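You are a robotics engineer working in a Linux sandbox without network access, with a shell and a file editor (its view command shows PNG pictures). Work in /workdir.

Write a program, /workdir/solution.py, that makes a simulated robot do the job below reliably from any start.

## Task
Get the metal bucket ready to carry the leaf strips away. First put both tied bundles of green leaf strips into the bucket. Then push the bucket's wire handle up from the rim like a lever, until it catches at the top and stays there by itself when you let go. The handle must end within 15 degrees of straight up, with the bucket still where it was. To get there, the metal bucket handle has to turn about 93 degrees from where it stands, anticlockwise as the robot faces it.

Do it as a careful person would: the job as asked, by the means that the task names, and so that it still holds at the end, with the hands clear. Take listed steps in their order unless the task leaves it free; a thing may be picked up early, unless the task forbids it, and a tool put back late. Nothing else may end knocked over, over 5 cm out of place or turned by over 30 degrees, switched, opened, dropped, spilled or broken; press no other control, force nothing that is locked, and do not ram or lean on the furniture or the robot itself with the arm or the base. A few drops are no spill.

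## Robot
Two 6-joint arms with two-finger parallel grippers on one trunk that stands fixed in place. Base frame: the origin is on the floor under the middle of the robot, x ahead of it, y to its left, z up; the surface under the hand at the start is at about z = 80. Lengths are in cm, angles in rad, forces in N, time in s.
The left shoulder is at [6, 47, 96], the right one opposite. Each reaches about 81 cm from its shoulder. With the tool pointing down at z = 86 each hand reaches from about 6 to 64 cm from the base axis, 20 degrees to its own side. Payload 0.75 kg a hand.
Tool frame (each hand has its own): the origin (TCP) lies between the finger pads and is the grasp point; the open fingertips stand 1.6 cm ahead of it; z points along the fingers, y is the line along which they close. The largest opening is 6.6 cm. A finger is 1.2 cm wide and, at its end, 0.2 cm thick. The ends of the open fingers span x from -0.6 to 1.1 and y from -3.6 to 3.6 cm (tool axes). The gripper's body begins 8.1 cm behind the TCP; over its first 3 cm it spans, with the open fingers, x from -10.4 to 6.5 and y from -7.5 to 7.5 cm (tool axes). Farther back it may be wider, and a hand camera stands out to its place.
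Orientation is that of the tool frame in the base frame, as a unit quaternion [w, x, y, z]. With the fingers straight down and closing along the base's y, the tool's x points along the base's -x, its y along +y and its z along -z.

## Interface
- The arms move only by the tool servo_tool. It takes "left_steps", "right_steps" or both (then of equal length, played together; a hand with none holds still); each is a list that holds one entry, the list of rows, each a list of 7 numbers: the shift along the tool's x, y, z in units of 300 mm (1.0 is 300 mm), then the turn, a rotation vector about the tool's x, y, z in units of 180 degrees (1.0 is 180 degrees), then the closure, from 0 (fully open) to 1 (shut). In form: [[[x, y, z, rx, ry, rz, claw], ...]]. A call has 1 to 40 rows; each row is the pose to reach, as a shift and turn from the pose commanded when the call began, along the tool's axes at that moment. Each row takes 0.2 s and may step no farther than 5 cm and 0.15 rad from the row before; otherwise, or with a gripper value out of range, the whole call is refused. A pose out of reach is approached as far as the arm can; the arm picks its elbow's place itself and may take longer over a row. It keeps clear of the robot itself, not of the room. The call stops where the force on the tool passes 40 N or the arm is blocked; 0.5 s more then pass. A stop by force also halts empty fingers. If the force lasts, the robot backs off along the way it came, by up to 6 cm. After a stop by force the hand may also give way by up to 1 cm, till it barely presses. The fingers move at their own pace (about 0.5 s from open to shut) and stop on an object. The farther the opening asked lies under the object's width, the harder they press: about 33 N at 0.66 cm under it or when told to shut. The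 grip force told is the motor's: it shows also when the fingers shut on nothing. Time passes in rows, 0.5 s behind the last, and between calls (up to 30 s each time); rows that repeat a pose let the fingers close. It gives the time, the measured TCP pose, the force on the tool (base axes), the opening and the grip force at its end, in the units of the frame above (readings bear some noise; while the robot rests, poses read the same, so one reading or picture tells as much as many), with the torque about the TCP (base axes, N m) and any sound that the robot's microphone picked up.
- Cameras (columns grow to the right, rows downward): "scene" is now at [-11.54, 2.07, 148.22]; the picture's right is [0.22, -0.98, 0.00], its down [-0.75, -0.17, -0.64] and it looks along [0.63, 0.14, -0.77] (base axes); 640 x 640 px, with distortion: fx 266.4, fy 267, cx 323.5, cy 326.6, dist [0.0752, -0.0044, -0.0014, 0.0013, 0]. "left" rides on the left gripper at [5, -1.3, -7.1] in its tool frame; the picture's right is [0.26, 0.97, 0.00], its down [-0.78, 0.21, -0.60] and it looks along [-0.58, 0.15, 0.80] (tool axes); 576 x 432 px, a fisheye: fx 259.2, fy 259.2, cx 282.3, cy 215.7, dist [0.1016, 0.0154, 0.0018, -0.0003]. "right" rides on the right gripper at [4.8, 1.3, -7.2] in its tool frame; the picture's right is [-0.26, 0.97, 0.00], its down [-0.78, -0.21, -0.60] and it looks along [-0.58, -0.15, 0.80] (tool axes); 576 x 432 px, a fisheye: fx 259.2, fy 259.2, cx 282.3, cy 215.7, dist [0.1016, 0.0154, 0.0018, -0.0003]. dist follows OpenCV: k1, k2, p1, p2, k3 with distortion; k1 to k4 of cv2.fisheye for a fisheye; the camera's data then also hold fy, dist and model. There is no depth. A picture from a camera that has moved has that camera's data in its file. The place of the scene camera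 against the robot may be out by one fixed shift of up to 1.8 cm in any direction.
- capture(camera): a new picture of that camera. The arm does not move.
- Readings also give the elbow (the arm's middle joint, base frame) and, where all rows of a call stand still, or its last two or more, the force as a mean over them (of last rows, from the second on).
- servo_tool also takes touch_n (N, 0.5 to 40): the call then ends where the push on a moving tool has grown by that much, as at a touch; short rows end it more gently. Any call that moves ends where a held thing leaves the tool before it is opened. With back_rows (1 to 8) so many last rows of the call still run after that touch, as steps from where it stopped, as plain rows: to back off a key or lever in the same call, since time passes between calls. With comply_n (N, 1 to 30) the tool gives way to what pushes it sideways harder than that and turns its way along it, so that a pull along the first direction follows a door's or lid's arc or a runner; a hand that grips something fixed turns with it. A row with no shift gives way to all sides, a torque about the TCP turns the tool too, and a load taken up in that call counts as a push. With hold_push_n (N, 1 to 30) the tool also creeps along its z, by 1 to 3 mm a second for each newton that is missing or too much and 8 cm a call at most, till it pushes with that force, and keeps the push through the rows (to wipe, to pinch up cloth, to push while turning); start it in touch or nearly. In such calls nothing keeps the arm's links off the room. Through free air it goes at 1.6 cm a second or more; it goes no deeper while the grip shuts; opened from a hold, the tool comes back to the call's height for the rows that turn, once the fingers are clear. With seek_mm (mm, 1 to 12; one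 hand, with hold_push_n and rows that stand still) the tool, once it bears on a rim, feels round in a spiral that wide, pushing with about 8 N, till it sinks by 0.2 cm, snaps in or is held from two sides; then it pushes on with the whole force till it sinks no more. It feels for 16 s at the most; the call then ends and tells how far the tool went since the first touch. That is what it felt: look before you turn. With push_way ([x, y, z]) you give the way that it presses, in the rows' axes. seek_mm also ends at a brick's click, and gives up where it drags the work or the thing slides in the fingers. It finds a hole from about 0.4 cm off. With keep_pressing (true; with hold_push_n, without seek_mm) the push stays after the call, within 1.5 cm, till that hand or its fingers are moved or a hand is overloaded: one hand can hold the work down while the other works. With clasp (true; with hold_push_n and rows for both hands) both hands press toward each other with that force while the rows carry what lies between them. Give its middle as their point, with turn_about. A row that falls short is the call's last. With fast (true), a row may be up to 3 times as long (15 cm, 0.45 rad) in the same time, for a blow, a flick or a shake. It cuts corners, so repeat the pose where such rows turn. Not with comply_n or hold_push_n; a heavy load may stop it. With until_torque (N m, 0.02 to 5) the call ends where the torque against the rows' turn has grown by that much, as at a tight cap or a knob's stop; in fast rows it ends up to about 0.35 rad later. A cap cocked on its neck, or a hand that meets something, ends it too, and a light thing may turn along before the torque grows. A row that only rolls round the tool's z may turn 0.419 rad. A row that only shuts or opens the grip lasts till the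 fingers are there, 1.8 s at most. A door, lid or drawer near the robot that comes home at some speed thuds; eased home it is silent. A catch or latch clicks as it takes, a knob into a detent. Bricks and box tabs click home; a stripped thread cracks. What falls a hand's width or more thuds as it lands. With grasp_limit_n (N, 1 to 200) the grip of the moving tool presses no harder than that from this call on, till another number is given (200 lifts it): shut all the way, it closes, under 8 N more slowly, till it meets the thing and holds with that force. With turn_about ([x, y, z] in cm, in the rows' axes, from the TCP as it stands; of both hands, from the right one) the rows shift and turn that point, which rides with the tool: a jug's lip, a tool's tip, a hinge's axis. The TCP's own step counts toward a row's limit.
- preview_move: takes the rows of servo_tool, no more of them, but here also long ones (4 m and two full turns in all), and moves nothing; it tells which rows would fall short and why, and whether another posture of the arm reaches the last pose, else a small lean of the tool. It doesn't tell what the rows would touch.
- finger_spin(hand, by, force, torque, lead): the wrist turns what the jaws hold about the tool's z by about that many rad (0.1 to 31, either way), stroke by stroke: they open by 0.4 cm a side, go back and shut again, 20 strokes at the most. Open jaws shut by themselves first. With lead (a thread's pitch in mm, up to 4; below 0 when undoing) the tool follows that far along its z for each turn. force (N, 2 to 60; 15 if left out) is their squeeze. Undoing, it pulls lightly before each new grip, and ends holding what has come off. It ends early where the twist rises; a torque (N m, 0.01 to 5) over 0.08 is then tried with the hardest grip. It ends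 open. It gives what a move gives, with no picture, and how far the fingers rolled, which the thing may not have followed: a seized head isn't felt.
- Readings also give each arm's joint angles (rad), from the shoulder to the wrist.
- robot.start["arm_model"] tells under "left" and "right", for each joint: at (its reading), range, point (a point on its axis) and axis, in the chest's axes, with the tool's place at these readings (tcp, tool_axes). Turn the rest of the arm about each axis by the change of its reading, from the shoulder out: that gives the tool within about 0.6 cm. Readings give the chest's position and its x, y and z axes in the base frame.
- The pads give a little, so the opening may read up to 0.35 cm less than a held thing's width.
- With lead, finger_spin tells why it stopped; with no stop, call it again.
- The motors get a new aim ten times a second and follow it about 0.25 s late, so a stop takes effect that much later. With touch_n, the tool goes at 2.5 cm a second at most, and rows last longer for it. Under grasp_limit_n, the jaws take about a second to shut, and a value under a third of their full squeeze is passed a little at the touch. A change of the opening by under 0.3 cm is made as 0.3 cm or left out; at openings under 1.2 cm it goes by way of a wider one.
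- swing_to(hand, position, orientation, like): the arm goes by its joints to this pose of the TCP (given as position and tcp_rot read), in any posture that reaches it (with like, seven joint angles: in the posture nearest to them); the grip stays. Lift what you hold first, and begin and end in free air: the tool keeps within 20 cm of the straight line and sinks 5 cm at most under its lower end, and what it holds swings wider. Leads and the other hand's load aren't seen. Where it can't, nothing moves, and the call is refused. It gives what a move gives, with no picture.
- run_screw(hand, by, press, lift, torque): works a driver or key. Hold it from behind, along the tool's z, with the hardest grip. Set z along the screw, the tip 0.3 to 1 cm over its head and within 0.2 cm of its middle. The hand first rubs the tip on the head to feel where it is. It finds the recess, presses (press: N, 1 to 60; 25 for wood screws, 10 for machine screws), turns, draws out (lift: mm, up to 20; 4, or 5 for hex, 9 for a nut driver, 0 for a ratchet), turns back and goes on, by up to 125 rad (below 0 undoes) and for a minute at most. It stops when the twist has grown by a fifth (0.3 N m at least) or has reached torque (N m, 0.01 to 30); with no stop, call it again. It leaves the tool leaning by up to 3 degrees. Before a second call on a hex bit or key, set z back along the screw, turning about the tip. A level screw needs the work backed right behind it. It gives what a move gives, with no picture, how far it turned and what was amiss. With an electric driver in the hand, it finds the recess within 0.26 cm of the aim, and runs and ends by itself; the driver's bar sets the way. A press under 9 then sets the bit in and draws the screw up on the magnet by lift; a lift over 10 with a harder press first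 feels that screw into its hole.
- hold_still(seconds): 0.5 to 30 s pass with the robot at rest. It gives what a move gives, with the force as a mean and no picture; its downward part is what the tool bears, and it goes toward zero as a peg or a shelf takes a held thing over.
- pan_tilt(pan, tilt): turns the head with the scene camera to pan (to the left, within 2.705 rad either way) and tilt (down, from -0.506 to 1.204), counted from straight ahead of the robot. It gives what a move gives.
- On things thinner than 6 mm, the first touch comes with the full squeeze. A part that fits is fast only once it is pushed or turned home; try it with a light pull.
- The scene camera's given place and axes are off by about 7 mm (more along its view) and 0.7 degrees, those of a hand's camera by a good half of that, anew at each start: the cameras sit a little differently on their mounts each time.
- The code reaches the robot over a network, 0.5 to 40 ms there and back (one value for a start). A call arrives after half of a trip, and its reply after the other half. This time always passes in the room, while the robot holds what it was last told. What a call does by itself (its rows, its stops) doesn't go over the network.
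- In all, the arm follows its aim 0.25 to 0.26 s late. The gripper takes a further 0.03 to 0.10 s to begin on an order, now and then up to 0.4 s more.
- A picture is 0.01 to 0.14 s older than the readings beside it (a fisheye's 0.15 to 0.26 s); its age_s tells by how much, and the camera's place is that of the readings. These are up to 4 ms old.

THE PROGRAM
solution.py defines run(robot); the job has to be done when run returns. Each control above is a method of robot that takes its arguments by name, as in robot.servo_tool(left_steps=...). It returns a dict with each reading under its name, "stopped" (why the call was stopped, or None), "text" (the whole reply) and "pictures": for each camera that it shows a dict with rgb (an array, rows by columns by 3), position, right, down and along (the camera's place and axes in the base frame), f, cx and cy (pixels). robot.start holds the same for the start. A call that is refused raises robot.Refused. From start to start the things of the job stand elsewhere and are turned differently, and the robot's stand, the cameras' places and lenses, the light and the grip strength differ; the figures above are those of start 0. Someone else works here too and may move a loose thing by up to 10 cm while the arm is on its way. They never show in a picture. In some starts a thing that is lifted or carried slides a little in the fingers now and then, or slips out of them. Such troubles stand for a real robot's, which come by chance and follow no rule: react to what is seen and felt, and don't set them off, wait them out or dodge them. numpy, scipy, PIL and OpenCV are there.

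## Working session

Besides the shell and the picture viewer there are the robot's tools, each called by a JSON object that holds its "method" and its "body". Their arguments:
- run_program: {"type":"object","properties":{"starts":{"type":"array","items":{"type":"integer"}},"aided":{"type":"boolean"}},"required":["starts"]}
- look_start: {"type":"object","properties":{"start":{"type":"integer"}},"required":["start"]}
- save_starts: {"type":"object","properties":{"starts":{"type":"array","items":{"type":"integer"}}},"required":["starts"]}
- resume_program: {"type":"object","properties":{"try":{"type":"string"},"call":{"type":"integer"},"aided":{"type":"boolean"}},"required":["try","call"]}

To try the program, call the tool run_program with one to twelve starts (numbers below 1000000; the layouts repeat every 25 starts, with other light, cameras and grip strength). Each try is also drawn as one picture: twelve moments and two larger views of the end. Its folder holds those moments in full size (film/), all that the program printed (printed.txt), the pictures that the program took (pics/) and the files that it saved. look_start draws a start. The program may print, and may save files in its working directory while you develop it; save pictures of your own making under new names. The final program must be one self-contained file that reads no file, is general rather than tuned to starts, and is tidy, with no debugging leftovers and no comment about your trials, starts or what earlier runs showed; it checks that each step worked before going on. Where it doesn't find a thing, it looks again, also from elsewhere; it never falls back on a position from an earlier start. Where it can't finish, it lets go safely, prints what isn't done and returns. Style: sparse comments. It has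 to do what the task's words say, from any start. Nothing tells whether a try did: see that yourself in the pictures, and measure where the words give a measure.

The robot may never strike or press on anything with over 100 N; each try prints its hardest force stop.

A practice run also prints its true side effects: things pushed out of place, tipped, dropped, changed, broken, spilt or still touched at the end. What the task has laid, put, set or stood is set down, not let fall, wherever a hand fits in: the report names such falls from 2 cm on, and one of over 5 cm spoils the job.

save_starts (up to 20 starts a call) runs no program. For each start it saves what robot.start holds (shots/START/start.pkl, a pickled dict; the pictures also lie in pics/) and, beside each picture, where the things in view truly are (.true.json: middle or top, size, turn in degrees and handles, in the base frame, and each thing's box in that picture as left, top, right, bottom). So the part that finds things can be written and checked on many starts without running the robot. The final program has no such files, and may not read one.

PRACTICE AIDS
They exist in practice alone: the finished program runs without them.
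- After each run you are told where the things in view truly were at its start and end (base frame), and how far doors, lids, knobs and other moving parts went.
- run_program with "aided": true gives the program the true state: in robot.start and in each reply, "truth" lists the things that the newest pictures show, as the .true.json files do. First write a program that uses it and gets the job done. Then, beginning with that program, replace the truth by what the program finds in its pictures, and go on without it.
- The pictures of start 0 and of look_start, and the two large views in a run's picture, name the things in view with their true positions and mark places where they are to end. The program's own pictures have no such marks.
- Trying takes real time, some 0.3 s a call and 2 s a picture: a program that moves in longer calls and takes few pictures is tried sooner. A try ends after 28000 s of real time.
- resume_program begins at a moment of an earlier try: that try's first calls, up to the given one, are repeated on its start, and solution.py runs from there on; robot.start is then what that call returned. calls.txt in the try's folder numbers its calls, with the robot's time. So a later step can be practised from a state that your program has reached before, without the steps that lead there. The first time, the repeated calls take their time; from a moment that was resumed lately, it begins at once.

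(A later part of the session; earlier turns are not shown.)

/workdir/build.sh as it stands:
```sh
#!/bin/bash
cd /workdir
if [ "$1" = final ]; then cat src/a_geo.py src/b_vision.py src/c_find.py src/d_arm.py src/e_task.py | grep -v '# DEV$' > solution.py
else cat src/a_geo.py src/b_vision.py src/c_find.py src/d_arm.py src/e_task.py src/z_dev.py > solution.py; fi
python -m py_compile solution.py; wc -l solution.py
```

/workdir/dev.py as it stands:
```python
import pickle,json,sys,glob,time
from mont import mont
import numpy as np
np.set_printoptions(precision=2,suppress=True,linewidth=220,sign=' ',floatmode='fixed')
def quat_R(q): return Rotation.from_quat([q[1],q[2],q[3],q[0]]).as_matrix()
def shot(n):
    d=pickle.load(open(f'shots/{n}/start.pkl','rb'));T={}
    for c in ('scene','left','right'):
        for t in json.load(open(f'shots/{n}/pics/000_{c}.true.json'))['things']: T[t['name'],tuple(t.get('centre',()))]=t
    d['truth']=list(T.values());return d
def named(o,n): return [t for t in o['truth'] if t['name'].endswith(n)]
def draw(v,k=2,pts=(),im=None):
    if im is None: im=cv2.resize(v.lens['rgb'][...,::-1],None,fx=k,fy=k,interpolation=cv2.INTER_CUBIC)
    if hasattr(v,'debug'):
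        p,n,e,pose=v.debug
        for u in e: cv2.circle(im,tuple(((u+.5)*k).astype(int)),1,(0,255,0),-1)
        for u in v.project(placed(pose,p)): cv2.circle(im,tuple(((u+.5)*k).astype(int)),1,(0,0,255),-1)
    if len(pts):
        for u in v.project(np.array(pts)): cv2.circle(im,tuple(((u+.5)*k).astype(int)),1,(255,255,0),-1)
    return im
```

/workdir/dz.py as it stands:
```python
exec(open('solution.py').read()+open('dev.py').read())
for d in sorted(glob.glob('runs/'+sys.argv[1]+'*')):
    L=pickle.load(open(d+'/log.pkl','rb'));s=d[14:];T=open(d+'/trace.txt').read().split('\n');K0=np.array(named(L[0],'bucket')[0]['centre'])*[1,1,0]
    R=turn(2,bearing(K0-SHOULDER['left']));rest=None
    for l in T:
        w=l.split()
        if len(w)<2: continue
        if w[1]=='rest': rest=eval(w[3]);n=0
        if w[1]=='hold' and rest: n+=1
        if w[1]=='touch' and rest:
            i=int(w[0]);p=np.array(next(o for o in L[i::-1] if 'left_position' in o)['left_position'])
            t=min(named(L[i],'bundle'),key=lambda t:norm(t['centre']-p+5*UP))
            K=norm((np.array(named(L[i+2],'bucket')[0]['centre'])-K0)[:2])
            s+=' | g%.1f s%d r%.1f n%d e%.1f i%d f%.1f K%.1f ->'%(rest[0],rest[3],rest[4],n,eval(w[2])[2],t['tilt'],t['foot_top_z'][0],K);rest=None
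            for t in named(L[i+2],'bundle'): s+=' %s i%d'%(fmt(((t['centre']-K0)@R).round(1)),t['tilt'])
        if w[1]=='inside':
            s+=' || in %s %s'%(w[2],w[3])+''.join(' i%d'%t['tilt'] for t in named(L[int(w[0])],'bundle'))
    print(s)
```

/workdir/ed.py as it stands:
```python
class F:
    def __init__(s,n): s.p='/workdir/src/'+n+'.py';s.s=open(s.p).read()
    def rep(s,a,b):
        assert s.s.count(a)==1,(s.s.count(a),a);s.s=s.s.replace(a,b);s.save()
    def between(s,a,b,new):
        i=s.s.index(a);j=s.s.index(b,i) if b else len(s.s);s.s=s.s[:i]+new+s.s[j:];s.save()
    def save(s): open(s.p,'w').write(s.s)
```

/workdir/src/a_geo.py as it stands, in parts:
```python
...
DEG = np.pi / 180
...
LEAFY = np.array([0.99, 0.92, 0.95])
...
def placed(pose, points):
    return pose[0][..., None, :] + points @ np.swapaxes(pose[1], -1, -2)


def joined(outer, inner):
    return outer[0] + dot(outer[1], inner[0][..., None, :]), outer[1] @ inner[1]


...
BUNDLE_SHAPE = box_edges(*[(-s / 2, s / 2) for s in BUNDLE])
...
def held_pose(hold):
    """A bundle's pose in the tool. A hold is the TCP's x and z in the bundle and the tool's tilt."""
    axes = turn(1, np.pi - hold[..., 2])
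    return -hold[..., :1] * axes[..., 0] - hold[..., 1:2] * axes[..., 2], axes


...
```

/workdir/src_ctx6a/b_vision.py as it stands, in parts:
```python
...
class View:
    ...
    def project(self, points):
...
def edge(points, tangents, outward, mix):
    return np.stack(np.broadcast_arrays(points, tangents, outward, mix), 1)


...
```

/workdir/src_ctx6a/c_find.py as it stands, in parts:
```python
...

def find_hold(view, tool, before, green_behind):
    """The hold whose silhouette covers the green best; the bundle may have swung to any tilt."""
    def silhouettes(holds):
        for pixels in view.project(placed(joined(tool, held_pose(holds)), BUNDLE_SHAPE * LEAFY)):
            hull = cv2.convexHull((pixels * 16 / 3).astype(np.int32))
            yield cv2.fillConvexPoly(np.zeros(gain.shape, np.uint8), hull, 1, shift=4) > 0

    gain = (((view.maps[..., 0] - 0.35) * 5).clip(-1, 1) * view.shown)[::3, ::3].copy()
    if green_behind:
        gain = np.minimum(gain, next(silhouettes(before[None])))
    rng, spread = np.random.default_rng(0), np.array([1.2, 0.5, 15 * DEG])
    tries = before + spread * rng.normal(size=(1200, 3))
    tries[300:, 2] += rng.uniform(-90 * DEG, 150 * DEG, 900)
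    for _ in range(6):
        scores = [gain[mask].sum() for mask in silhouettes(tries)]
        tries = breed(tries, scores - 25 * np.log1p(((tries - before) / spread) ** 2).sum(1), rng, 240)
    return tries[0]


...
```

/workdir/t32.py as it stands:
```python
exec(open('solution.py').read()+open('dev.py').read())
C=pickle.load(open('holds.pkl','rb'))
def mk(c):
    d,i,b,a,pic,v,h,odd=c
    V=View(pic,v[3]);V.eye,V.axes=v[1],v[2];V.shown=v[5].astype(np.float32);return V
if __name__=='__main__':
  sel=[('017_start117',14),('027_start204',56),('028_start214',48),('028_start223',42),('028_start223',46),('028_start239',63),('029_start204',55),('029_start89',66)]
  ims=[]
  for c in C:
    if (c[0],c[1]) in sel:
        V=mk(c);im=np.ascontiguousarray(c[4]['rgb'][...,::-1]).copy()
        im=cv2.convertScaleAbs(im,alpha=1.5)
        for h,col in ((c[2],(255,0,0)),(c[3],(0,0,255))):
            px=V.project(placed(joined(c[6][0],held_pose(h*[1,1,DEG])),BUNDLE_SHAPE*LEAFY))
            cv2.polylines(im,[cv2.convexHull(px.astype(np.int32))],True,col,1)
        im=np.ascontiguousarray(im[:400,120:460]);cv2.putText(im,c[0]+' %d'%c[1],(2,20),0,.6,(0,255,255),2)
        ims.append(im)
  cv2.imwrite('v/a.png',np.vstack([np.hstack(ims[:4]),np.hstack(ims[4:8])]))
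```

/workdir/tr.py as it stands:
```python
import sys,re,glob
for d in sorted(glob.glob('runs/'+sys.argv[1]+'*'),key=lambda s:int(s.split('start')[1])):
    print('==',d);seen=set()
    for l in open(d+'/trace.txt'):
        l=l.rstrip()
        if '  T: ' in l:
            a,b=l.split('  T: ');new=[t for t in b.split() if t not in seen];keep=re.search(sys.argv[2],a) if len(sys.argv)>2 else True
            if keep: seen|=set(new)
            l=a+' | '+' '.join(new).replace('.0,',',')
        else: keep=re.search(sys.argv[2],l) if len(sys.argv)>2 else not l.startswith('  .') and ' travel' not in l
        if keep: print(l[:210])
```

View /workdir/v/a.png

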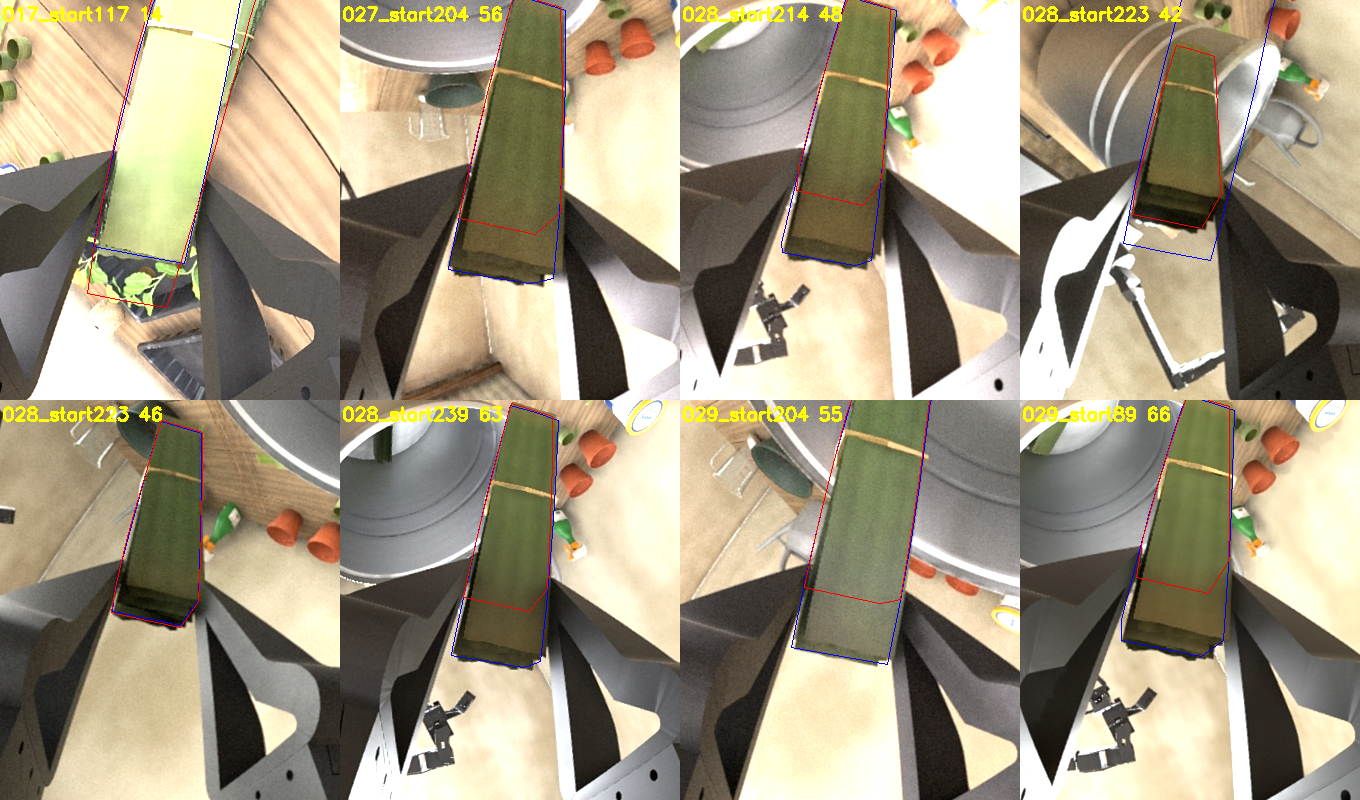

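```bash
cd /workdir && cat > t33.py <<'E'
exec(open('t32.py').read().split("if __name__")[0])
def gain_of(view,thr=0.035):
    gain = (((view.maps[..., 0] - 0.35) * 5).clip(-1, 1) * view.shown)
    smooth = ndimage.gaussian_gradient_magnitude(view.maps[..., 2], 1.5) < thr
    patches = ndimage.label(ndimage.binary_erosion(smooth & (view.shown > 0.5), iterations=2))[0]
    means = np.bincount(patches.ravel(), gain.ravel()) / np.bincount(patches.ravel())
    return np.where((means[patches] > 0.0) & (patches > 0), gain.clip(0.5), gain), gain, patches
sel=[('017_start117',14),('027_start204',56),('028_start214',48),('028_start223',42),('028_start223',46),('028_start239',63),('029_start204',55),('029_start89',66)]
ims=[];ims2=[]
for c in C:
    if (c[0],c[1]) in sel:
        V=mk(c);g,g0,pt=gain_of(V,float(sys.argv[1]))
        f=lambda g:cv2.applyColorMap((g[:330,170:410]*127+127).astype(np.uint8),cv2.COLORMAP_JET)
        col=np.random.default_rng(0).integers(60,255,(pt.max()+1,3)).astype(np.uint8);col[0]=0
        ims.append(np.vstack([f(g0),f(g),col[pt][:330,170:410]]))
cv2.imwrite('v/a.png',cv2.resize(np.hstack(ims),None,fx=.8,fy=.8))
E
python t33.py 0.02
```

```text
(no output)
```

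View /workdir/v/a.png

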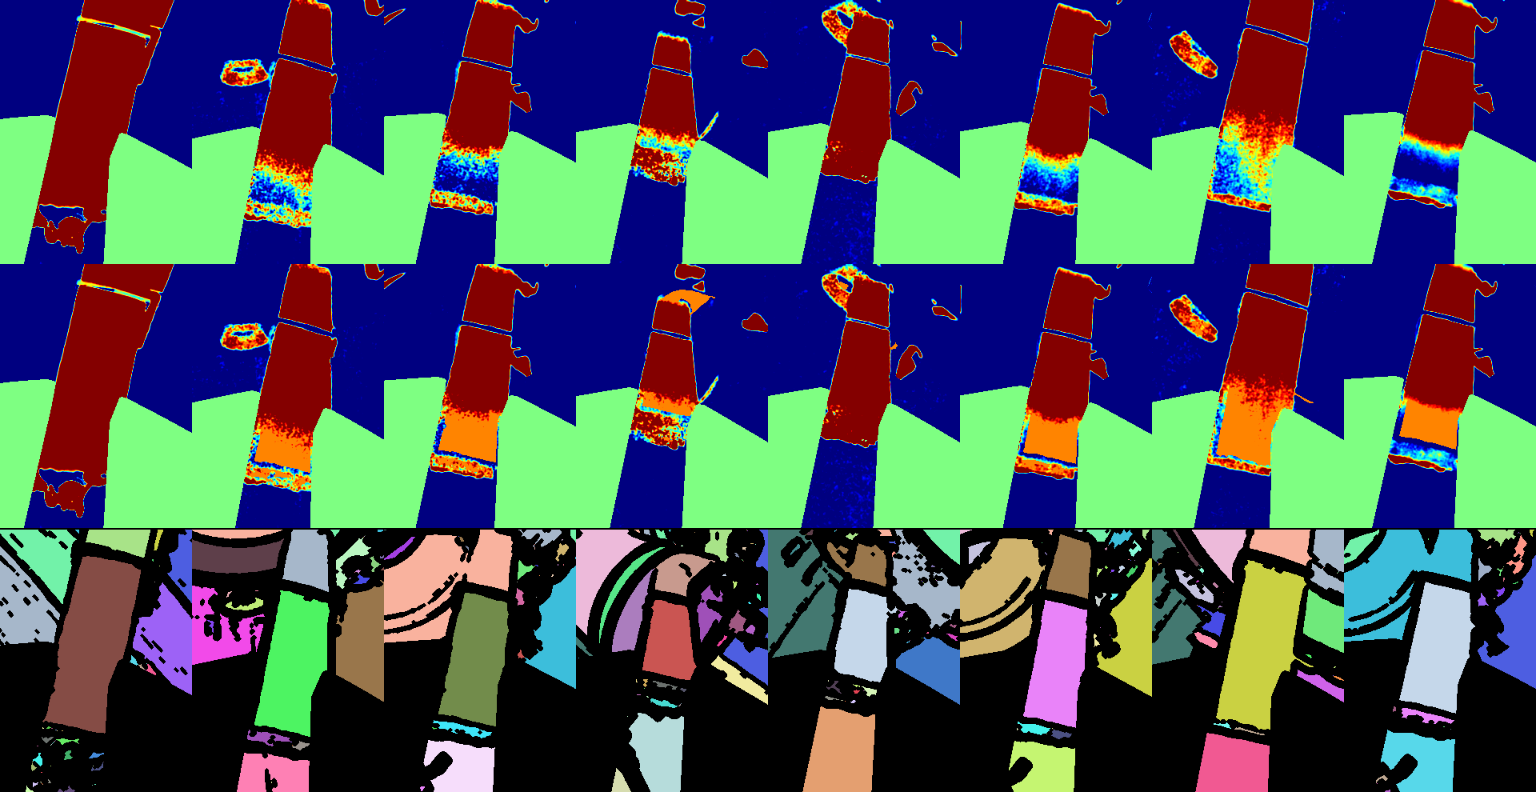

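```bash
cd /workdir && PYTHONPATH=. python - <<'E'
from ed import F
e=F('c_find')
e.rep('''def find_hold(view, tool, before, green_behind):''','''def leafiness(view):
    """From 1 on leaves to -1 elsewhere. Glare dulls their green, but without making an edge."""
    gain = ((view.maps[..., 0] - 0.35) * 5).clip(-1, 1) * view.shown
    grey, light = (ndimage.gaussian_gradient_magnitude(view.maps[..., k], 1.5) for k in (1, 2))
    patches = ndimage.label(ndimage.binary_erosion((grey < 0.08) & (light < 0.02) & (view.shown > 0.5), iterations=2))[0]
    leafy = (np.bincount(patches.ravel(), gain.ravel())[patches] > 0) & (patches > 0)
    return np.where(ndimage.binary_dilation(leafy, iterations=4), gain.clip(0.3), gain)


def find_hold(view, tool, before, green_behind):''')
e.rep('''    gain = (((view.maps[..., 0] - 0.35) * 5).clip(-1, 1) * view.shown)[::3, ::3].copy()''','''    gain = leafiness(view)[::3, ::3].copy()''')
E
./build.sh; cat > t34.py <<'E'
exec(open('t32.py').read().split("if __name__")[0])
n=0
for c in C:
    V=mk(c);tool,before=c[6]
    K=None
    h=find_hold(V,tool,before,False)/[1,1,DEG]
    if (abs(h-c[3])>[.3,.3,2]).any(): print(c[0],c[1],c[2],c[3],h)
    else: n+=1
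print(n)
E
python t34.py
```

```text
1307 solution.py
017_start117 14 [  5.99   1.52  31.89] [  3.56   1.57  18.63] [  3.25   1.73  16.28]
017_start118 53 [  5.94   1.42  38.58] [  5.93   1.39  38.77] [  5.87   1.48  36.23]
026_start204 18 [  5.86   0.99  30.00] [  5.91   1.22  45.34] [  5.95   0.92  46.97]
026_start228 66 [  6.10   0.96  32.67] [  6.11   0.95  32.32] [  6.04   1.16  25.01]
026_start239 60 [  1.03   0.90  15.00] [-0.08  1.77 12.04] [  0.73   1.47  15.61]
027_start204 56 [  6.13   0.97  56.11] [  8.38   0.87  59.68] [  6.18   1.00  56.49]
028_start214 48 [  6.28   2.32  53.48] [  9.59   2.03  59.64] [  6.22   2.27  53.72]
028_start223 42 [  6.30   1.09  25.20] [  9.03   1.16  73.42] [  8.95   1.48  69.11]
028_start239 14 [  0.63   0.62  15.00] [-0.88  1.78  3.25] [ 0.52  1.38  7.66]
028_start239 63 [  6.37   1.95  55.08] [  9.49   1.78  60.38] [  6.43   1.99  54.98]
029_start204 55 [  6.62   1.13  38.07] [  8.93   1.18  38.29] [  6.63   1.24  37.48]
029_start204 57 [  8.93   1.18  38.29] [  8.91   1.16  39.19] [  6.65   1.16  39.21]
029_start204 59 [  8.91   1.16  39.19] [  8.87   1.19  39.10] [  6.61   1.18  39.16]
029_start214 59 [  5.86   1.25  43.61] [  8.15   1.34  46.93] [  5.99   1.34  46.87]
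029_start89 66 [  6.89   1.33  59.01] [ 10.02   1.18  62.93] [  8.07   1.29  60.72]
030_start211 59 [  5.94   0.63  37.07] [  5.97   0.59  37.87] [ 5.57  0.75  2.91]
030_start211 63 [  5.96   0.59  39.37] [  5.98   0.61  39.11] [ 8.60 -2.34  3.23]
86
```

```bash
cd /workdir && cat > t35.py <<'E'
exec(open('t32.py').read().split("if __name__")[0])
sel=[('017_start118',53),('026_start228',66),('030_start211',59),('030_start211',63),('029_start89',66),('028_start239',14)]
ims=[]
for c in C:
    if (c[0],c[1]) in sel:
        V=mk(c);tool,before=c[6]
        hs=[find_hold(V,tool,before,f) for f in (False,True)]
        print(c[0],c[1],c[2],c[3],*[h/[1,1,DEG] for h in hs])
        im=np.ascontiguousarray(c[4]['rgb'][...,::-1]).copy()
        for h,col in zip(hs,((255,0,0),(0,0,255))):
            px=V.project(placed(joined(tool,held_pose(h)),BUNDLE_SHAPE*LEAFY))
            cv2.polylines(im,[cv2.convexHull(px.astype(np.int32))],True,col,1)
        g=cv2.applyColorMap((leafiness(V)*127+127).astype(np.uint8),cv2.COLORMAP_JET)
        ims.append(np.vstack([im[:380,140:440],g[:380,140:440]]))
cv2.imwrite('v/a.png',cv2.resize(np.hstack(ims),None,fx=.85,fy=.85))
E
python t35.py
```

```text
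017_start118 53 [  5.94   1.42  38.58] [  5.93   1.39  38.77] [  5.87   1.48  36.23] [  5.93   1.39  38.77]
026_start228 66 [  6.10   0.96  32.67] [  6.11   0.95  32.32] [  6.04   1.16  25.01] [  6.11   0.95  32.42]
028_start239 14 [  0.63   0.62  15.00] [-0.88  1.78  3.25] [ 0.52  1.38  7.66] [ 0.53  1.35  8.17]
029_start89 66 [  6.89   1.33  59.01] [ 10.02   1.18  62.93] [  8.07   1.29  60.72] [  8.05   1.26  60.95]
030_start211 59 [  5.94   0.63  37.07] [  5.97   0.59  37.87] [ 5.57  0.75  2.91] [  5.98   0.60  38.10]
030_start211 63 [  5.96   0.59  39.37] [  5.98   0.61  39.11] [ 8.60 -2.34  3.23] [  5.98   0.61  39.11]
```

View /workdir/v/a.png

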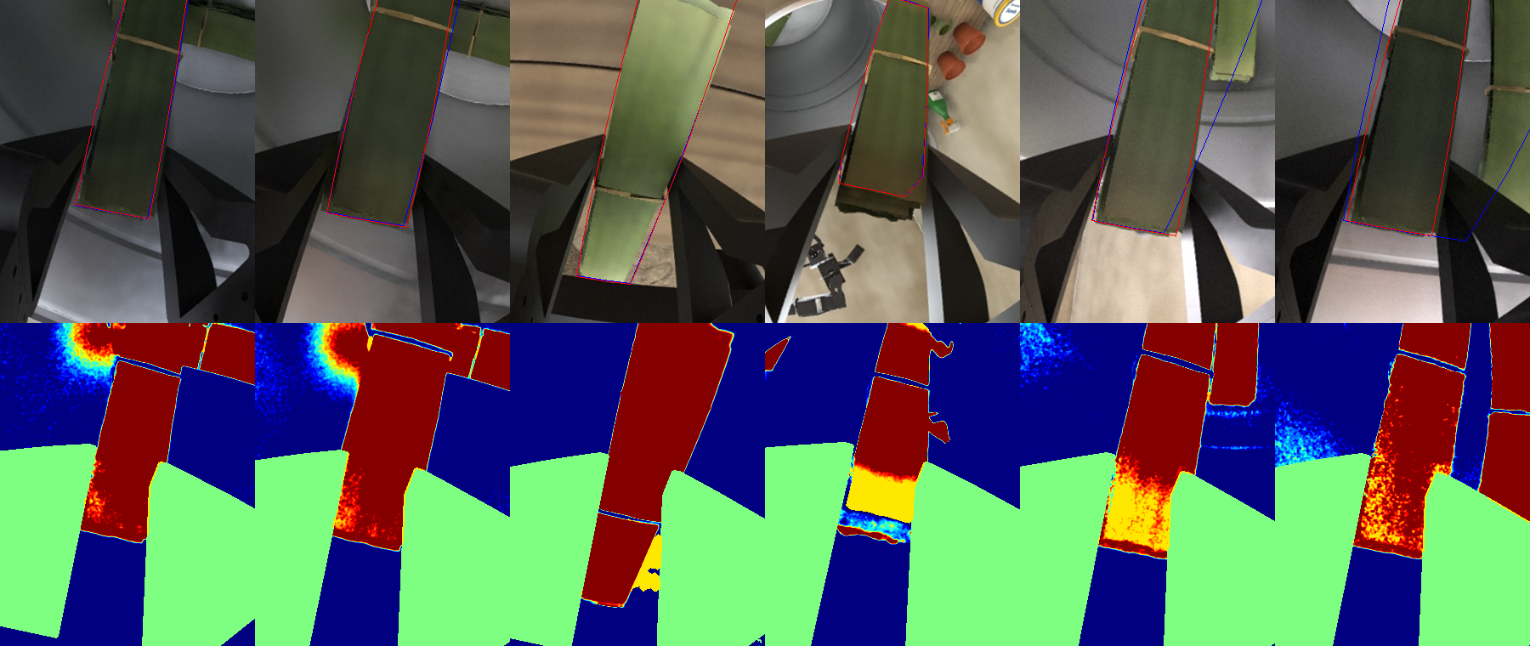

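```bash
cd /workdir && cp -r src src_ctx7a
```

```text
(no output)
```

{"method": "run_program", "body": {"starts": [214,204,212,89,223,222], "aided": true}}

```text
start 214: the program ran to its end; ended at 194 s after 117 calls; force stops 0; side effects: none; picture: runs/031_start214/film.png
truly, at the start (base frame, cm): fresh strip bundle middle [38.8, 31.1, 81.3], turned 174.0 degrees; metal bucket middle [41.0, -12.0, 93.0], turned 0.0 degrees; fresh strip bundle middle [42.9, 12.6, 81.3], turned -174.0 degrees; metal bucket handle middle [41.0, -21.3, 103.5], turned to 93.0 degrees (shut 93.0, open -93.0); part of a fresh leaf strip middle [57.2, -42.3, 80.4], turned to -3.8 degrees (shut 0.0, open 45.0)
truly, at the end (base frame, cm): fresh strip bundle middle [41.9, -12.8, 81.7], turned -62.0 degrees; metal bucket middle [41.0, -12.0, 93.0], turned 0.0 degrees; fresh strip bundle middle [36.0, -18.5, 88.6], turned -170.0 degrees; metal bucket handle middle [41.0, -12.2, 113.3], turned to 1.5 degrees (shut 93.0, open -93.0); part of a fresh leaf strip middle [57.2, -42.3, 80.4], turned to -3.8 degrees (shut 0.0, open 45.0)
truly, parts that move: metal bucket handle turns from 93 (shut) to -93 (open) degrees: 93 at the start, 1.5 to 93 on the way, 1.5 at the end; part of a fresh leaf strip turns from 0 (shut) to 45 (open) degrees: -3.8 at the start, -3.8 to -3.8 on the way, -3.8 at the end; left bench drawer slides from 0 (shut) to 320 (open) mm: 0 at the start, 0 to 0 on the way, 0 at the end; part of a fresh leaf strip turns from 0 (shut) to 45 (open) degrees: 0 at the start, 0 to 0 on the way, 0 at the end; part of a fresh leaf strip turns from 0 (shut) to 45 (open) degrees: 0 at the start, 0 to 0 on the way, 0 at the end; part of a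 fresh leaf strip turns from 0 (shut) to 45 (open) degrees: 0 at the start, 0 to 0 on the way, 0 at the end; part of a fresh leaf strip turns from 0 (shut) to 45 (open) degrees: -0 at the start, -0 to -0 on the way, -0 at the end; middle bench drawer slides from 0 (shut) to 320 (open) mm: 0 at the start, 0 to 0 on the way, 0 at the end
Done: both bundles are in the bucket and its handle stands upright.

start 204: the program ran to its end; ended at 150 s after 89 calls; force stops 0; side effects: none; picture: runs/031_start204/film.png
truly, at the start (base frame, cm): fresh strip bundle middle [44.3, 35.5, 81.3], turned 28.0 degrees; metal bucket middle [41.0, -7.0, 93.0], turned 0.0 degrees; fresh strip bundle middle [44.3, 19.7, 81.3], turned 170.0 degrees; metal bucket handle middle [41.0, -16.3, 103.5], turned to 93.0 degrees (shut 93.0, open -93.0)
truly, at the end (base frame, cm): fresh strip bundle middle [47.6, -9.8, 88.3], turned 135.0 degrees; metal bucket middle [41.1, -6.7, 93.0], turned 0.0 degrees; fresh strip bundle middle [40.2, -11.1, 88.4], turned -94.0 degrees; metal bucket handle middle [41.1, -7.0, 113.3], turned to 1.9 degrees (shut 93.0, open -93.0)
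truly, parts that move: metal bucket handle turns from 93 (shut) to -93 (open) degrees: 93 at the start, 1.9 to 93 on the way, 1.9 at the end; left bench drawer slides from 0 (shut) to 320 (open) mm: 0 at the start, 0 to 0 on the way, 0 at the end; part of a fresh leaf strip turns from 0 (shut) to 45 (open) degrees: 0 at the start, 0 to 0 on the way, 0 at the end; part of a fresh leaf strip turns from 0 (shut) to 45 (open) degrees: 0 at the start, 0 to 0 on the way, 0 at the end; part of a fresh leaf strip turns from 0 (shut) to 45 (open) degrees: 0 at the start, 0 to 0 on the way, 0 at the end; part of a fresh leaf strip turns from 0 (shut) to 45 (open) degrees: 0 at the start, 0 to 0 on the way, 0 at the end; part of a fresh leaf strip turns from 0 (shut) to 45 (open) degrees: -3.2 at the start, -3.2 to -3.2 on the way, -3.2 at the end; part of a fresh leaf strip turns from 0 (shut) to 45 (open) degrees: 0 at the start, 0 to 0 on the way, 0 at the end
Done: both bundles are in the bucket and its handle stands upright.

start 212: the program ran to its end; ended at 190 s after 109 calls; force stops 0; side effects: none; picture: runs/031_start212/film.png
truly, at the start (base frame, cm): fresh strip bundle middle [47.2, 33.3, 81.3], turned -16.0 degrees; metal bucket middle [46.0, -2.0, 93.0], turned 0.0 degrees; fresh strip bundle middle [41.7, 23.0, 81.3], turned -170.0 degrees; metal bucket handle middle [46.0, -11.3, 103.5], turned to 93.0 degrees (shut 93.0, open -93.0)
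truly, at the end (base frame, cm): fresh strip bundle middle [52.2, 0.5, 88.4], turned -132.0 degrees; metal bucket middle [46.1, -1.8, 93.0], turned 0.0 degrees; fresh strip bundle middle [47.6, -8.4, 88.1], turned -61.0 degrees; metal bucket handle middle [46.1, -1.8, 113.3], turned to -0.5 degrees (shut 93.0, open -93.0)
truly, parts that move: metal bucket handle turns from 93 (shut) to -93 (open) degrees: 93 at the start, -0.5 to 93 on the way, -0.5 at the end; left bench drawer slides from 0 (shut) to 320 (open) mm: 0 at the start, 0 to 0 on the way, 0 at the end; part of a fresh leaf strip turns from 0 (shut) to 45 (open) degrees: -0 at the start, -0 to -0 on the way, -0 at the end; part of a fresh leaf strip turns from 0 (shut) to 45 (open) degrees: 0 at the start, 0 to 0 on the way, 0 at the end; part of a fresh leaf strip turns from 0 (shut) to 45 (open) degrees: 0 at the start, 0 to 0 on the way, 0 at the end; part of a fresh leaf strip turns from 0 (shut) to 45 (open) degrees: 0 at the start, 0 to 0 on the way, 0 at the end; middle bench drawer slides from 0 (shut) to 320 (open) mm: 0 at the start, 0 to 0 on the way, 0 at the end; part of a fresh leaf strip turns from 0 (shut) to 45 (open) degrees: -0 at the start, -0 to -0 on the way, -0 at the end
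Done: both bundles are in the bucket and its handle stands upright.

start 89: the program ran to its end; ended at 190 s after 113 calls; force stops 0; side effects: none; picture: runs/031_start89/film.png
truly, at the start (base frame, cm): fresh strip bundle middle [38.8, 31.1, 81.3], turned 174.0 degrees; metal bucket middle [41.0, -12.0, 93.0], turned 0.0 degrees; fresh strip bundle middle [42.9, 12.6, 81.3], turned -174.0 degrees; metal bucket handle middle [41.0, -21.3, 103.5], turned to 93.0 degrees (shut 93.0, open -93.0); part of a fresh leaf strip middle [57.2, -42.3, 80.4], turned to -3.8 degrees (shut 0.0, open 45.0)
truly, at the end (base frame, cm): fresh strip bundle middle [42.4, -13.0, 81.7], turned -50.0 degrees; metal bucket middle [41.0, -12.0, 93.0], turned 0.0 degrees; fresh strip bundle middle [40.5, -18.4, 90.4], turned -128.0 degrees; metal bucket handle middle [41.0, -12.2, 113.3], turned to 1.3 degrees (shut 93.0, open -93.0); part of a fresh leaf strip middle [57.2, -42.3, 80.4], turned to -3.8 degrees (shut 0.0, open 45.0)
truly, parts that move: metal bucket handle turns from 93 (shut) to -93 (open) degrees: 93 at the start, 1.3 to 93 on the way, 1.3 at the end; part of a fresh leaf strip turns from 0 (shut) to 45 (open) degrees: -3.8 at the start, -3.8 to 2.5 on the way, -3.8 at the end; left bench drawer slides from 0 (shut) to 320 (open) mm: 0 at the start, 0 to 0 on the way, 0 at the end; part of a fresh leaf strip turns from 0 (shut) to 45 (open) degrees: 0 at the start, 0 to 0 on the way, 0 at the end; part of a fresh leaf strip turns from 0 (shut) to 45 (open) degrees: 0 at the start, 0 to 0 on the way, 0 at the end; part of a fresh leaf strip turns from 0 (shut) to 45 (open) degrees: 0 at the start, 0 to 0 on the way, 0 at the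 end; part of a fresh leaf strip turns from 0 (shut) to 45 (open) degrees: 0 at the start, 0 to 0 on the way, 0 at the end; part of a fresh leaf strip turns from 0 (shut) to 45 (open) degrees: 0 at the start, 0 to 0 on the way, 0 at the end
Done: both bundles are in the bucket and its handle stands upright.

start 223: the program ran to its end; ended at 180 s after 105 calls; force stops 0; side effects: none; picture: runs/031_start223/film.png
truly, at the start (base frame, cm): fresh strip bundle middle [31.4, 33.6, 81.3], turned 64.0 degrees; metal bucket middle [36.0, -2.0, 93.0], turned 0.0 degrees; fresh strip bundle middle [33.0, 18.9, 81.3], turned -176.0 degrees; metal bucket handle middle [36.0, -11.3, 103.5], turned to 93.0 degrees (shut 93.0, open -93.0); leaf trimming middle [54.0, -48.5, 80.2], turned 25.0 degrees; part of a fresh leaf strip middle [52.2, -32.3, 80.4], turned to -3.8 degrees (shut 0.0, open 45.0); cabbage seedling middle [58.8, 37.8, 86.5], turned 0.0 degrees; part of a fresh leaf strip middle [52.1, -30.9, 80.2], turned to -3.8 degrees (shut 0.0, open 45.0)
truly, at the end (base frame, cm): fresh strip bundle middle [42.7, -0.7, 88.4], turned 47.0 degrees; metal bucket middle [36.0, -1.8, 93.0], turned 0.0 degrees; fresh strip bundle middle [36.4, -8.5, 88.2], turned -67.0 degrees; metal bucket handle middle [36.0, -2.5, 113.3], turned to 4.3 degrees (shut 93.0, open -93.0); leaf trimming middle [54.0, -48.5, 80.2], turned 25.0 degrees; part of a fresh leaf strip middle [52.2, -32.3, 80.4], turned to -3.8 degrees (shut 0.0, open 45.0)
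truly, parts that move: metal bucket handle turns from 93 (shut) to -93 (open) degrees: 93 at the start, 4.3 to 93 on the way, 4.3 at the end; part of a fresh leaf strip turns from 0 (shut) to 45 (open) degrees: -3.8 at the start, -3.8 to -3.8 on the way, -3.8 at the end; part of a fresh leaf strip turns from 0 (shut) to 45 (open) degrees: -3.8 at the start, -3.8 to -3.8 on the way, -3.8 at the end; left bench drawer slides from 0 (shut) to 320 (open) mm: 0 at the start, 0 to 0 on the way, 0 at the end; part of a fresh leaf strip turns from 0 (shut) to 45 (open) degrees: 0 at the start, 0 to 0 on the way, 0 at the end; part of a fresh leaf strip turns from 0 (shut) to 45 (open) degrees: 0 at the start, 0 to 0 on the way, 0 at the end; part of a fresh leaf strip turns from 0 (shut) to 45 (open) degrees: 0 at the start, 0 to 0 on the way, 0 at the end; part of a fresh leaf strip turns from 0 (shut) to 45 (open) degrees: -0 at the start, -0 to -0 on the way, -0 at the end
Done: both bundles are in the bucket and its handle stands upright.

start 222: the program ran to its end; ended at 254 s after 155 calls; force stops 0; side effects: none; picture: runs/031_start222/film.png
truly, at the start (base frame, cm): fresh strip bundle middle [31.5, 42.6, 81.3], turned 104.0 degrees; metal bucket middle [36.0, -2.0, 93.0], turned 0.0 degrees; fresh strip bundle middle [47.2, 28.5, 81.3], turned -90.0 degrees; metal bucket handle middle [36.0, -11.3, 103.5], turned to 93.0 degrees (shut 93.0, open -93.0); leaf trimming middle [54.0, -48.5, 80.2], turned 25.0 degrees; part of a fresh leaf strip middle [52.2, -32.3, 80.4], turned to -3.8 degrees (shut 0.0, open 45.0); cabbage seedling middle [58.8, 37.8, 86.5], turned 0.0 degrees; part of a fresh leaf strip middle [52.1, -30.9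, 80.2], turned to -3.8 degrees (shut 0.0, open 45.0)
truly, at the end (base frame, cm): fresh strip bundle middle [40.4, -6.3, 88.0], turned -55.0 degrees; metal bucket middle [35.9, -1.8, 93.0], turned -1.0 degrees; fresh strip bundle middle [35.4, -8.3, 88.1], turned 112.0 degrees; metal bucket handle middle [35.9, -2.6, 113.2], turned to 5.2 degrees (shut 93.0, open -93.0); leaf trimming middle [54.0, -48.5, 80.2], turned 25.0 degrees; part of a fresh leaf strip middle [52.2, -32.3, 80.4], turned to -3.8 degrees (shut 0.0, open 45.0); part of a fresh leaf strip middle [52.1, -30.9, 80.2], turned to -3.8 degrees (shut 0.0, open 45.0)
truly, parts that move: metal bucket handle turns from 93 (shut) to -93 (open) degrees: 93 at the start, 5.2 to 93 on the way, 5.2 at the end; part of a fresh leaf strip turns from 0 (shut) to 45 (open) degrees: -3.8 at the start, -3.8 to -3.8 on the way, -3.8 at the end; part of a fresh leaf strip turns from 0 (shut) to 45 (open) degrees: -3.8 at the start, -3.8 to -3.8 on the way, -3.8 at the end; left bench drawer slides from 0 (shut) to 320 (open) mm: 0 at the start, 0 to 0 on the way, 0 at the end; part of a fresh leaf strip turns from 0 (shut) to 45 (open) degrees: 0 at the start, 0 to 0 on the way, 0 at the end; part of a fresh leaf strip turns from 0 (shut) to 45 (open) degrees: 0 at the start, 0 to 0 on the way, 0 at the end; part of a fresh leaf strip turns from 0 (shut) to 45 (open) degrees: 0 at the start, 0 to 0 on the way, 0 at the end; part of a fresh leaf strip turns from 0 (shut) to 45 (open) degrees: -3.2 at the start, -3.2 to -3.2 on the way, -3.2 at the end
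Done: both bundles are in the bucket and its handle stands upright.
```

```bash
cd /workdir && python dz.py 031; python tr.py 031_start222 | head -80
```

```text
204 | g0.9 s79 r5.6 n1 e0.8 i79 f80.4 K0.0 -> [6.2,3.7,88.3] i68 [-20.6,17.3,81.3] i0 | g1.6 s87 r5.4 n2 e1.0 i86 f80.4 K0.0 -> [6.2,3.7,88.3] i68 [2.8,-3.1,88.5] i93 || in 58.75 [13.55,8.06] i68 i90
212 | g2.3 s86 r4.8 n1 e0.7 i83 f80.4 K0.0 -> [3.3,2.7,88.5] i85 [-22.1,12.5,81.3] i0 | g2.3 s80 r4.5 n1 e0.7 i75 f80.4 K0.0 -> [2.1,6.2,88.4] i90 [6.1,-2.9,88.1] i64 || in 69.5 [18.5,10.24] i90 i64
214 | g0.7 s78 r6.4 n1 e0.9 i80 f80.4 K0.0 -> [1.1,0.4,81.8] i0 [-20.2,14.2,81.3] i0 | g0.7 s87 r4.7 n1 e3.1 i85 f82.6 K0.0 -> [1.2,0.3,81.7] i0 [3.0,-7.6,88.6] i74 || in 59.0 [9.62,15.65] i0 i73
222 | g1.5 s76 r4.5 n1 e0.7 i73 f80.4 K0.0 -> [6.2,1.6,88.0] i60 [-20.2,25.5,81.3] i0 | g1.4 s74 r4.9 n1 e0.9 i70 f80.4 K0.0 -> [6.2,1.6,88.0] i60 [5.3,-3.7,88.1] i63 || in 92.5 [12.97,11.7] i60 i63
223 | g1.9 s81 r4.6 n1 e1.0 i83 f80.4 K0.0 -> [4.0,2.6,88.5] i85 [-19.4,8.4,81.3] i0 | g2.4 s85 r4.7 n1 e0.8 i81 f80.4 K0.0 -> [2.3,6.2,88.4] i93 [5.9,-2.9,88.3] i65 || in 68.5 [21.44,9.95] i93 i65
89 | g0.6 s78 r6.7 n1 e1.0 i79 f80.4 K0.0 -> [1.6,-0.2,81.7] i1 [-20.2,14.2,81.3] i0 | g0.7 s76 r7.5 n1 e3.4 i77 f82.8 K0.0 -> [1.7,0.6,81.7] i0 [5.3,-3.6,90.4] i56 || in 65.75 [7.65,15.7] i0 i56
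== runs/031_start222
0 left mount [0.18,0.12,-0.55] 0.91
0 right mount [-0.27,-0.41,0.56] 0.93
1 scene [36.4,-2.11,-0.14] [0.86,0.94]
1 bundles [31.0,42.0,-75.0] [46.5,28.0,-90.0]
3 left align [0.98,-0.82,0.25] [0.31,-3.01,0.19] 0.87 | b[31.5,42.6,81.3,104,0,80.0] K[36,-2,93,0,0,80.0] b[47.2,28.5,81.3,-90,0,80.0] H93.0
3 holds [7.57,2.75,2.13,1.46,5.23,3.22,1.83,1.67]
3 grasp 0.46 [31.0,42.0] -75.0 6.0 35.0 0.0 0.0
5 measure [31.37,42.02] [-72.25,-0.98,-0.31] [-0.36,0.02] 0.93 | b[31,37.7,81.3,105,0,80.0]
7 measure [28.88,41.66] [-74.5,0.01,0.46] [0.08,0.0] 0.61 | b[30.6,34.5,81.3,105,0,80.0]
9 grasp 0.61 [31.0,33.5] 105.0 6.0 35.0 5.0 0.0
11 measure [32.32,33.06] [-73.57,-0.17,-0.15] [0.06,0.04] 0.98 | 
13 measure [32.67,33.27] [105.62,-0.03,-0.09] [0.05,0.03] 1.0 | 
15 measure [33.01,33.5] [105.61,-0.03,-0.05] [0.09,0.04] 0.96 | 
18 hold [5.76,1.12,35.0] [5.43,0.38,-10.81] 3.16 | b[31.1,34.6,88.2,106,0,86.8]
18 way in 38.2 [0.0,7.5,75.0,64.19,6.83,1.68]
18 set down 1.66 [35.4,49.89,60.0]
22 touch [-0.05,-0.01,0.05] | b[34.5,51,81.8,56,4,80.0]
24 after | b[34.5,51,81.3,56,0,80.0]
27 scene [36.4,-2.11,-0.14] [0.86,0.94]
27 bundles [34.0,50.5,60.0] [46.5,28.0,-90.0]
27 grasp 0.46 [34.0,50.5] 60.0 6.0 35.0 0.0 0.0
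29 measure [36.29,49.43] [58.1,-0.45,-0.05] [0.16,0.02] 1.0 | 
29 grasp 0.46 [36.29,49.43] 58.1 6.0 35.0 0.0 0.0
31 measure [36.3,49.44] [56.75,-0.49,0.35] [0.26,0.04] 0.94 | 
33 measure [36.27,49.61] [56.49,-0.07,0.08] [0.09,0.04] 1.0 | 
35 measure [36.33,49.78] [56.84,-0.05,0.03] [0.14,0.05] 0.92 | 
38 hold [5.72,0.86,35.0] [5.8,0.9,37.13] 3.16 | b[34.6,51.1,87.6,58,1,86.2]
38 way in 1.92 [1.6,6.5,40.0,77.13,4.43,1.29]
40 hold [5.8,0.9,37.13] [5.74,0.9,36.8] 3.16 | b[37.1,40.3,101.9,24,23,97.6]
42 hold [5.74,0.9,36.8] [5.72,0.91,36.92] 3.16 | b[37.3,29,112.3,9,50,105.1]
44 hold [5.72,0.91,36.92] [5.74,0.9,36.91] 3.16 | b[37.1,15.3,118,0,75,109.7]
46 hold [5.74,0.9,36.91] [5.73,1.01,37.56] 3.15 | b[36.7,-1.4,118.9,146,93,110.8]
47 scene [36.41,-2.12,-0.17] [0.8,0.9]
49 hold [5.73,1.01,37.56] [5.69,1.09,36.24] 3.15 | b[36.9,-1.4,108.5,-58,78,100.3]
51 hold [5.69,1.09,36.24] [5.7,1.08,36.06] 3.15 | b[37.9,-2.1,100.6,-53,70,92.6]
53 hold [5.7,1.08,36.06] [5.78,0.96,36.46] 3.15 | b[39.5,-4.5,91.7,-55,73,83.6]
53 rest 2.03 [1.53,6.5,40.0,76.46,4.53,1.29]
56 hold [5.78,0.96,36.46] [5.78,0.94,34.96] 3.15 | b[39.5,-5,88.4,-55,73,80.4]
57 touch [-0.03,-0.16,0.7] | 
59 after | b[40.6,-6.5,88,-54,60,80.4]
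62 scene [36.36,-2.1,-0.11] [0.78,0.94]
62 bundles [46.5,28.0,-90.0]
62 grasp 4.89 [46.5,28.0] 0.0 0.0 -15.0 0.0 [-4.95,-4.95,0.0]
64 measure [47.79,28.6] [-88.26,-0.29,-0.04] [-0.47,-0.03] 0.79 | 
64 grasp 21.0 [47.79,28.6] 226.74 0.0 30.0 10.0 [-4.95,4.95,0.0]
66 measure [47.55,28.25] [-87.48,-0.15,0.06] [-0.0,0.0] 0.83 | 
74 shove | b[42.9,33.1,81.2,-90,0,79.9]
77 grasp 0.76 [43.0,33.0] 97.5 6.0 35.0 -5.0 0.0
80 measure [44.53,31.98] [-88.77,-0.35,-0.04] [0.09,0.05] 0.97 | b[42.8,33.2,81.3,-90,0,80.0]
80 grasp 3.44 [44.53,31.98] 91.23 0.0 0.0 -5.0 0.0
82 measure [43.03,32.63] [-87.1,-0.35,0.05] [-0.33,0.02] 0.93 | 
84 measure [43.36,32.24] [93.64,-0.31,0.01] [-0.15,-0.02] 0.94 | 
86 measure [43.81,32.17] [93.9,-0.43,0.06] [-0.13,-0.03] 0.94 | 
89 hold [0.03,1.08,0.0] [-1.02,1.46,-3.74] 3.3 | b[42.5,33.4,88.4,-89,4,87.0]
89 way in 37.91 [-0.29,4.0,75.0,71.26,5.63,1.83]
89 set down 1.42 [35.36,29.9,80.0]
93 touch [0.11,0.16,-0.0] | b[34.7,30.1,81.3,-104,1,80.0]
95 after | b[34.7,30.1,81.3,-104,0,80.0]
98 scene [36.38,-2.11,-0.14] [0.78,0.94]
98 bundles [34.0,29.5,75.0]
98 grasp 0.46 [34.0,29.5] 75.0 6.0 35.0 0.0 0.0
100 measure [36.33,28.66] [77.74,-0.25,-0.19] [0.07,0.04] 0.98 | 
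100 grasp 1.08 [36.33,28.66] 77.74 6.0 30.0 -5.0 0.0
102 measure [36.28,28.75] [77.43,-0.08,0.03] [0.07,0.04] 1.0 | 
104 measure [36.42,28.84] [77.62,-0.04,-0.01] [0.08,0.04] 1.0 | 
106 measure [36.77,29.01] [78.15,-0.02,0.01] [0.13,0.04] 1.0 | 
110 hold [5.91,1.36,30.0] [6.1,1.33,28.92] 3.16 | b[34.5,30,88.1,-103,6,86.6]
110 way in 3.05 [1.17,6.5,44.0,72.92,5.13,1.35]
112 hold [6.1,1.33,28.92] [6.13,1.1,29.53] 3.16 | b[33.6,27,109.9,-129,55,104.0]
114 hold [6.13,1.1,29.53] [6.15,1.02,30.86] 3.16 | b[34.3,14.7,117.9,-159,75,109.9]
116 hold [6.15,1.02,30.86] [6.1,1.11,30.98] 3.16 | b[33,-3.5,118.4,73,86,110.3]
117 scene [36.36,-2.12,-0.14] [0.73,0.9]
119 hold [6.1,1.11,30.98] [6.13,1.12,31.04] 3.16 | b[33.5,-3.7,107.6,102,72,99.5]
121 hold [6.13,1.12,31.04] [6.1,1.21,30.17] 3.16 | b[33.7,-4.7,100.4,103,67,92.4]
123 hold [6.1,1.21,30.17] [6.15,1.17,30.56] 3.16 | b[34.5,-7.3,92,101,71,83.9]
123 rest 2.4 [1.36,6.5,44.0,74.56,4.89,1.35]
126 hold [6.15,1.17,30.56] [6.15,1.13,30.94] 3.16 | b[34.7,-7.8,88.4,103,70,80.4]
127 touch [0.11,-0.08,0.86] | 
129 after | b[35.6,-8.5,88.1,113,63,80.4]
```

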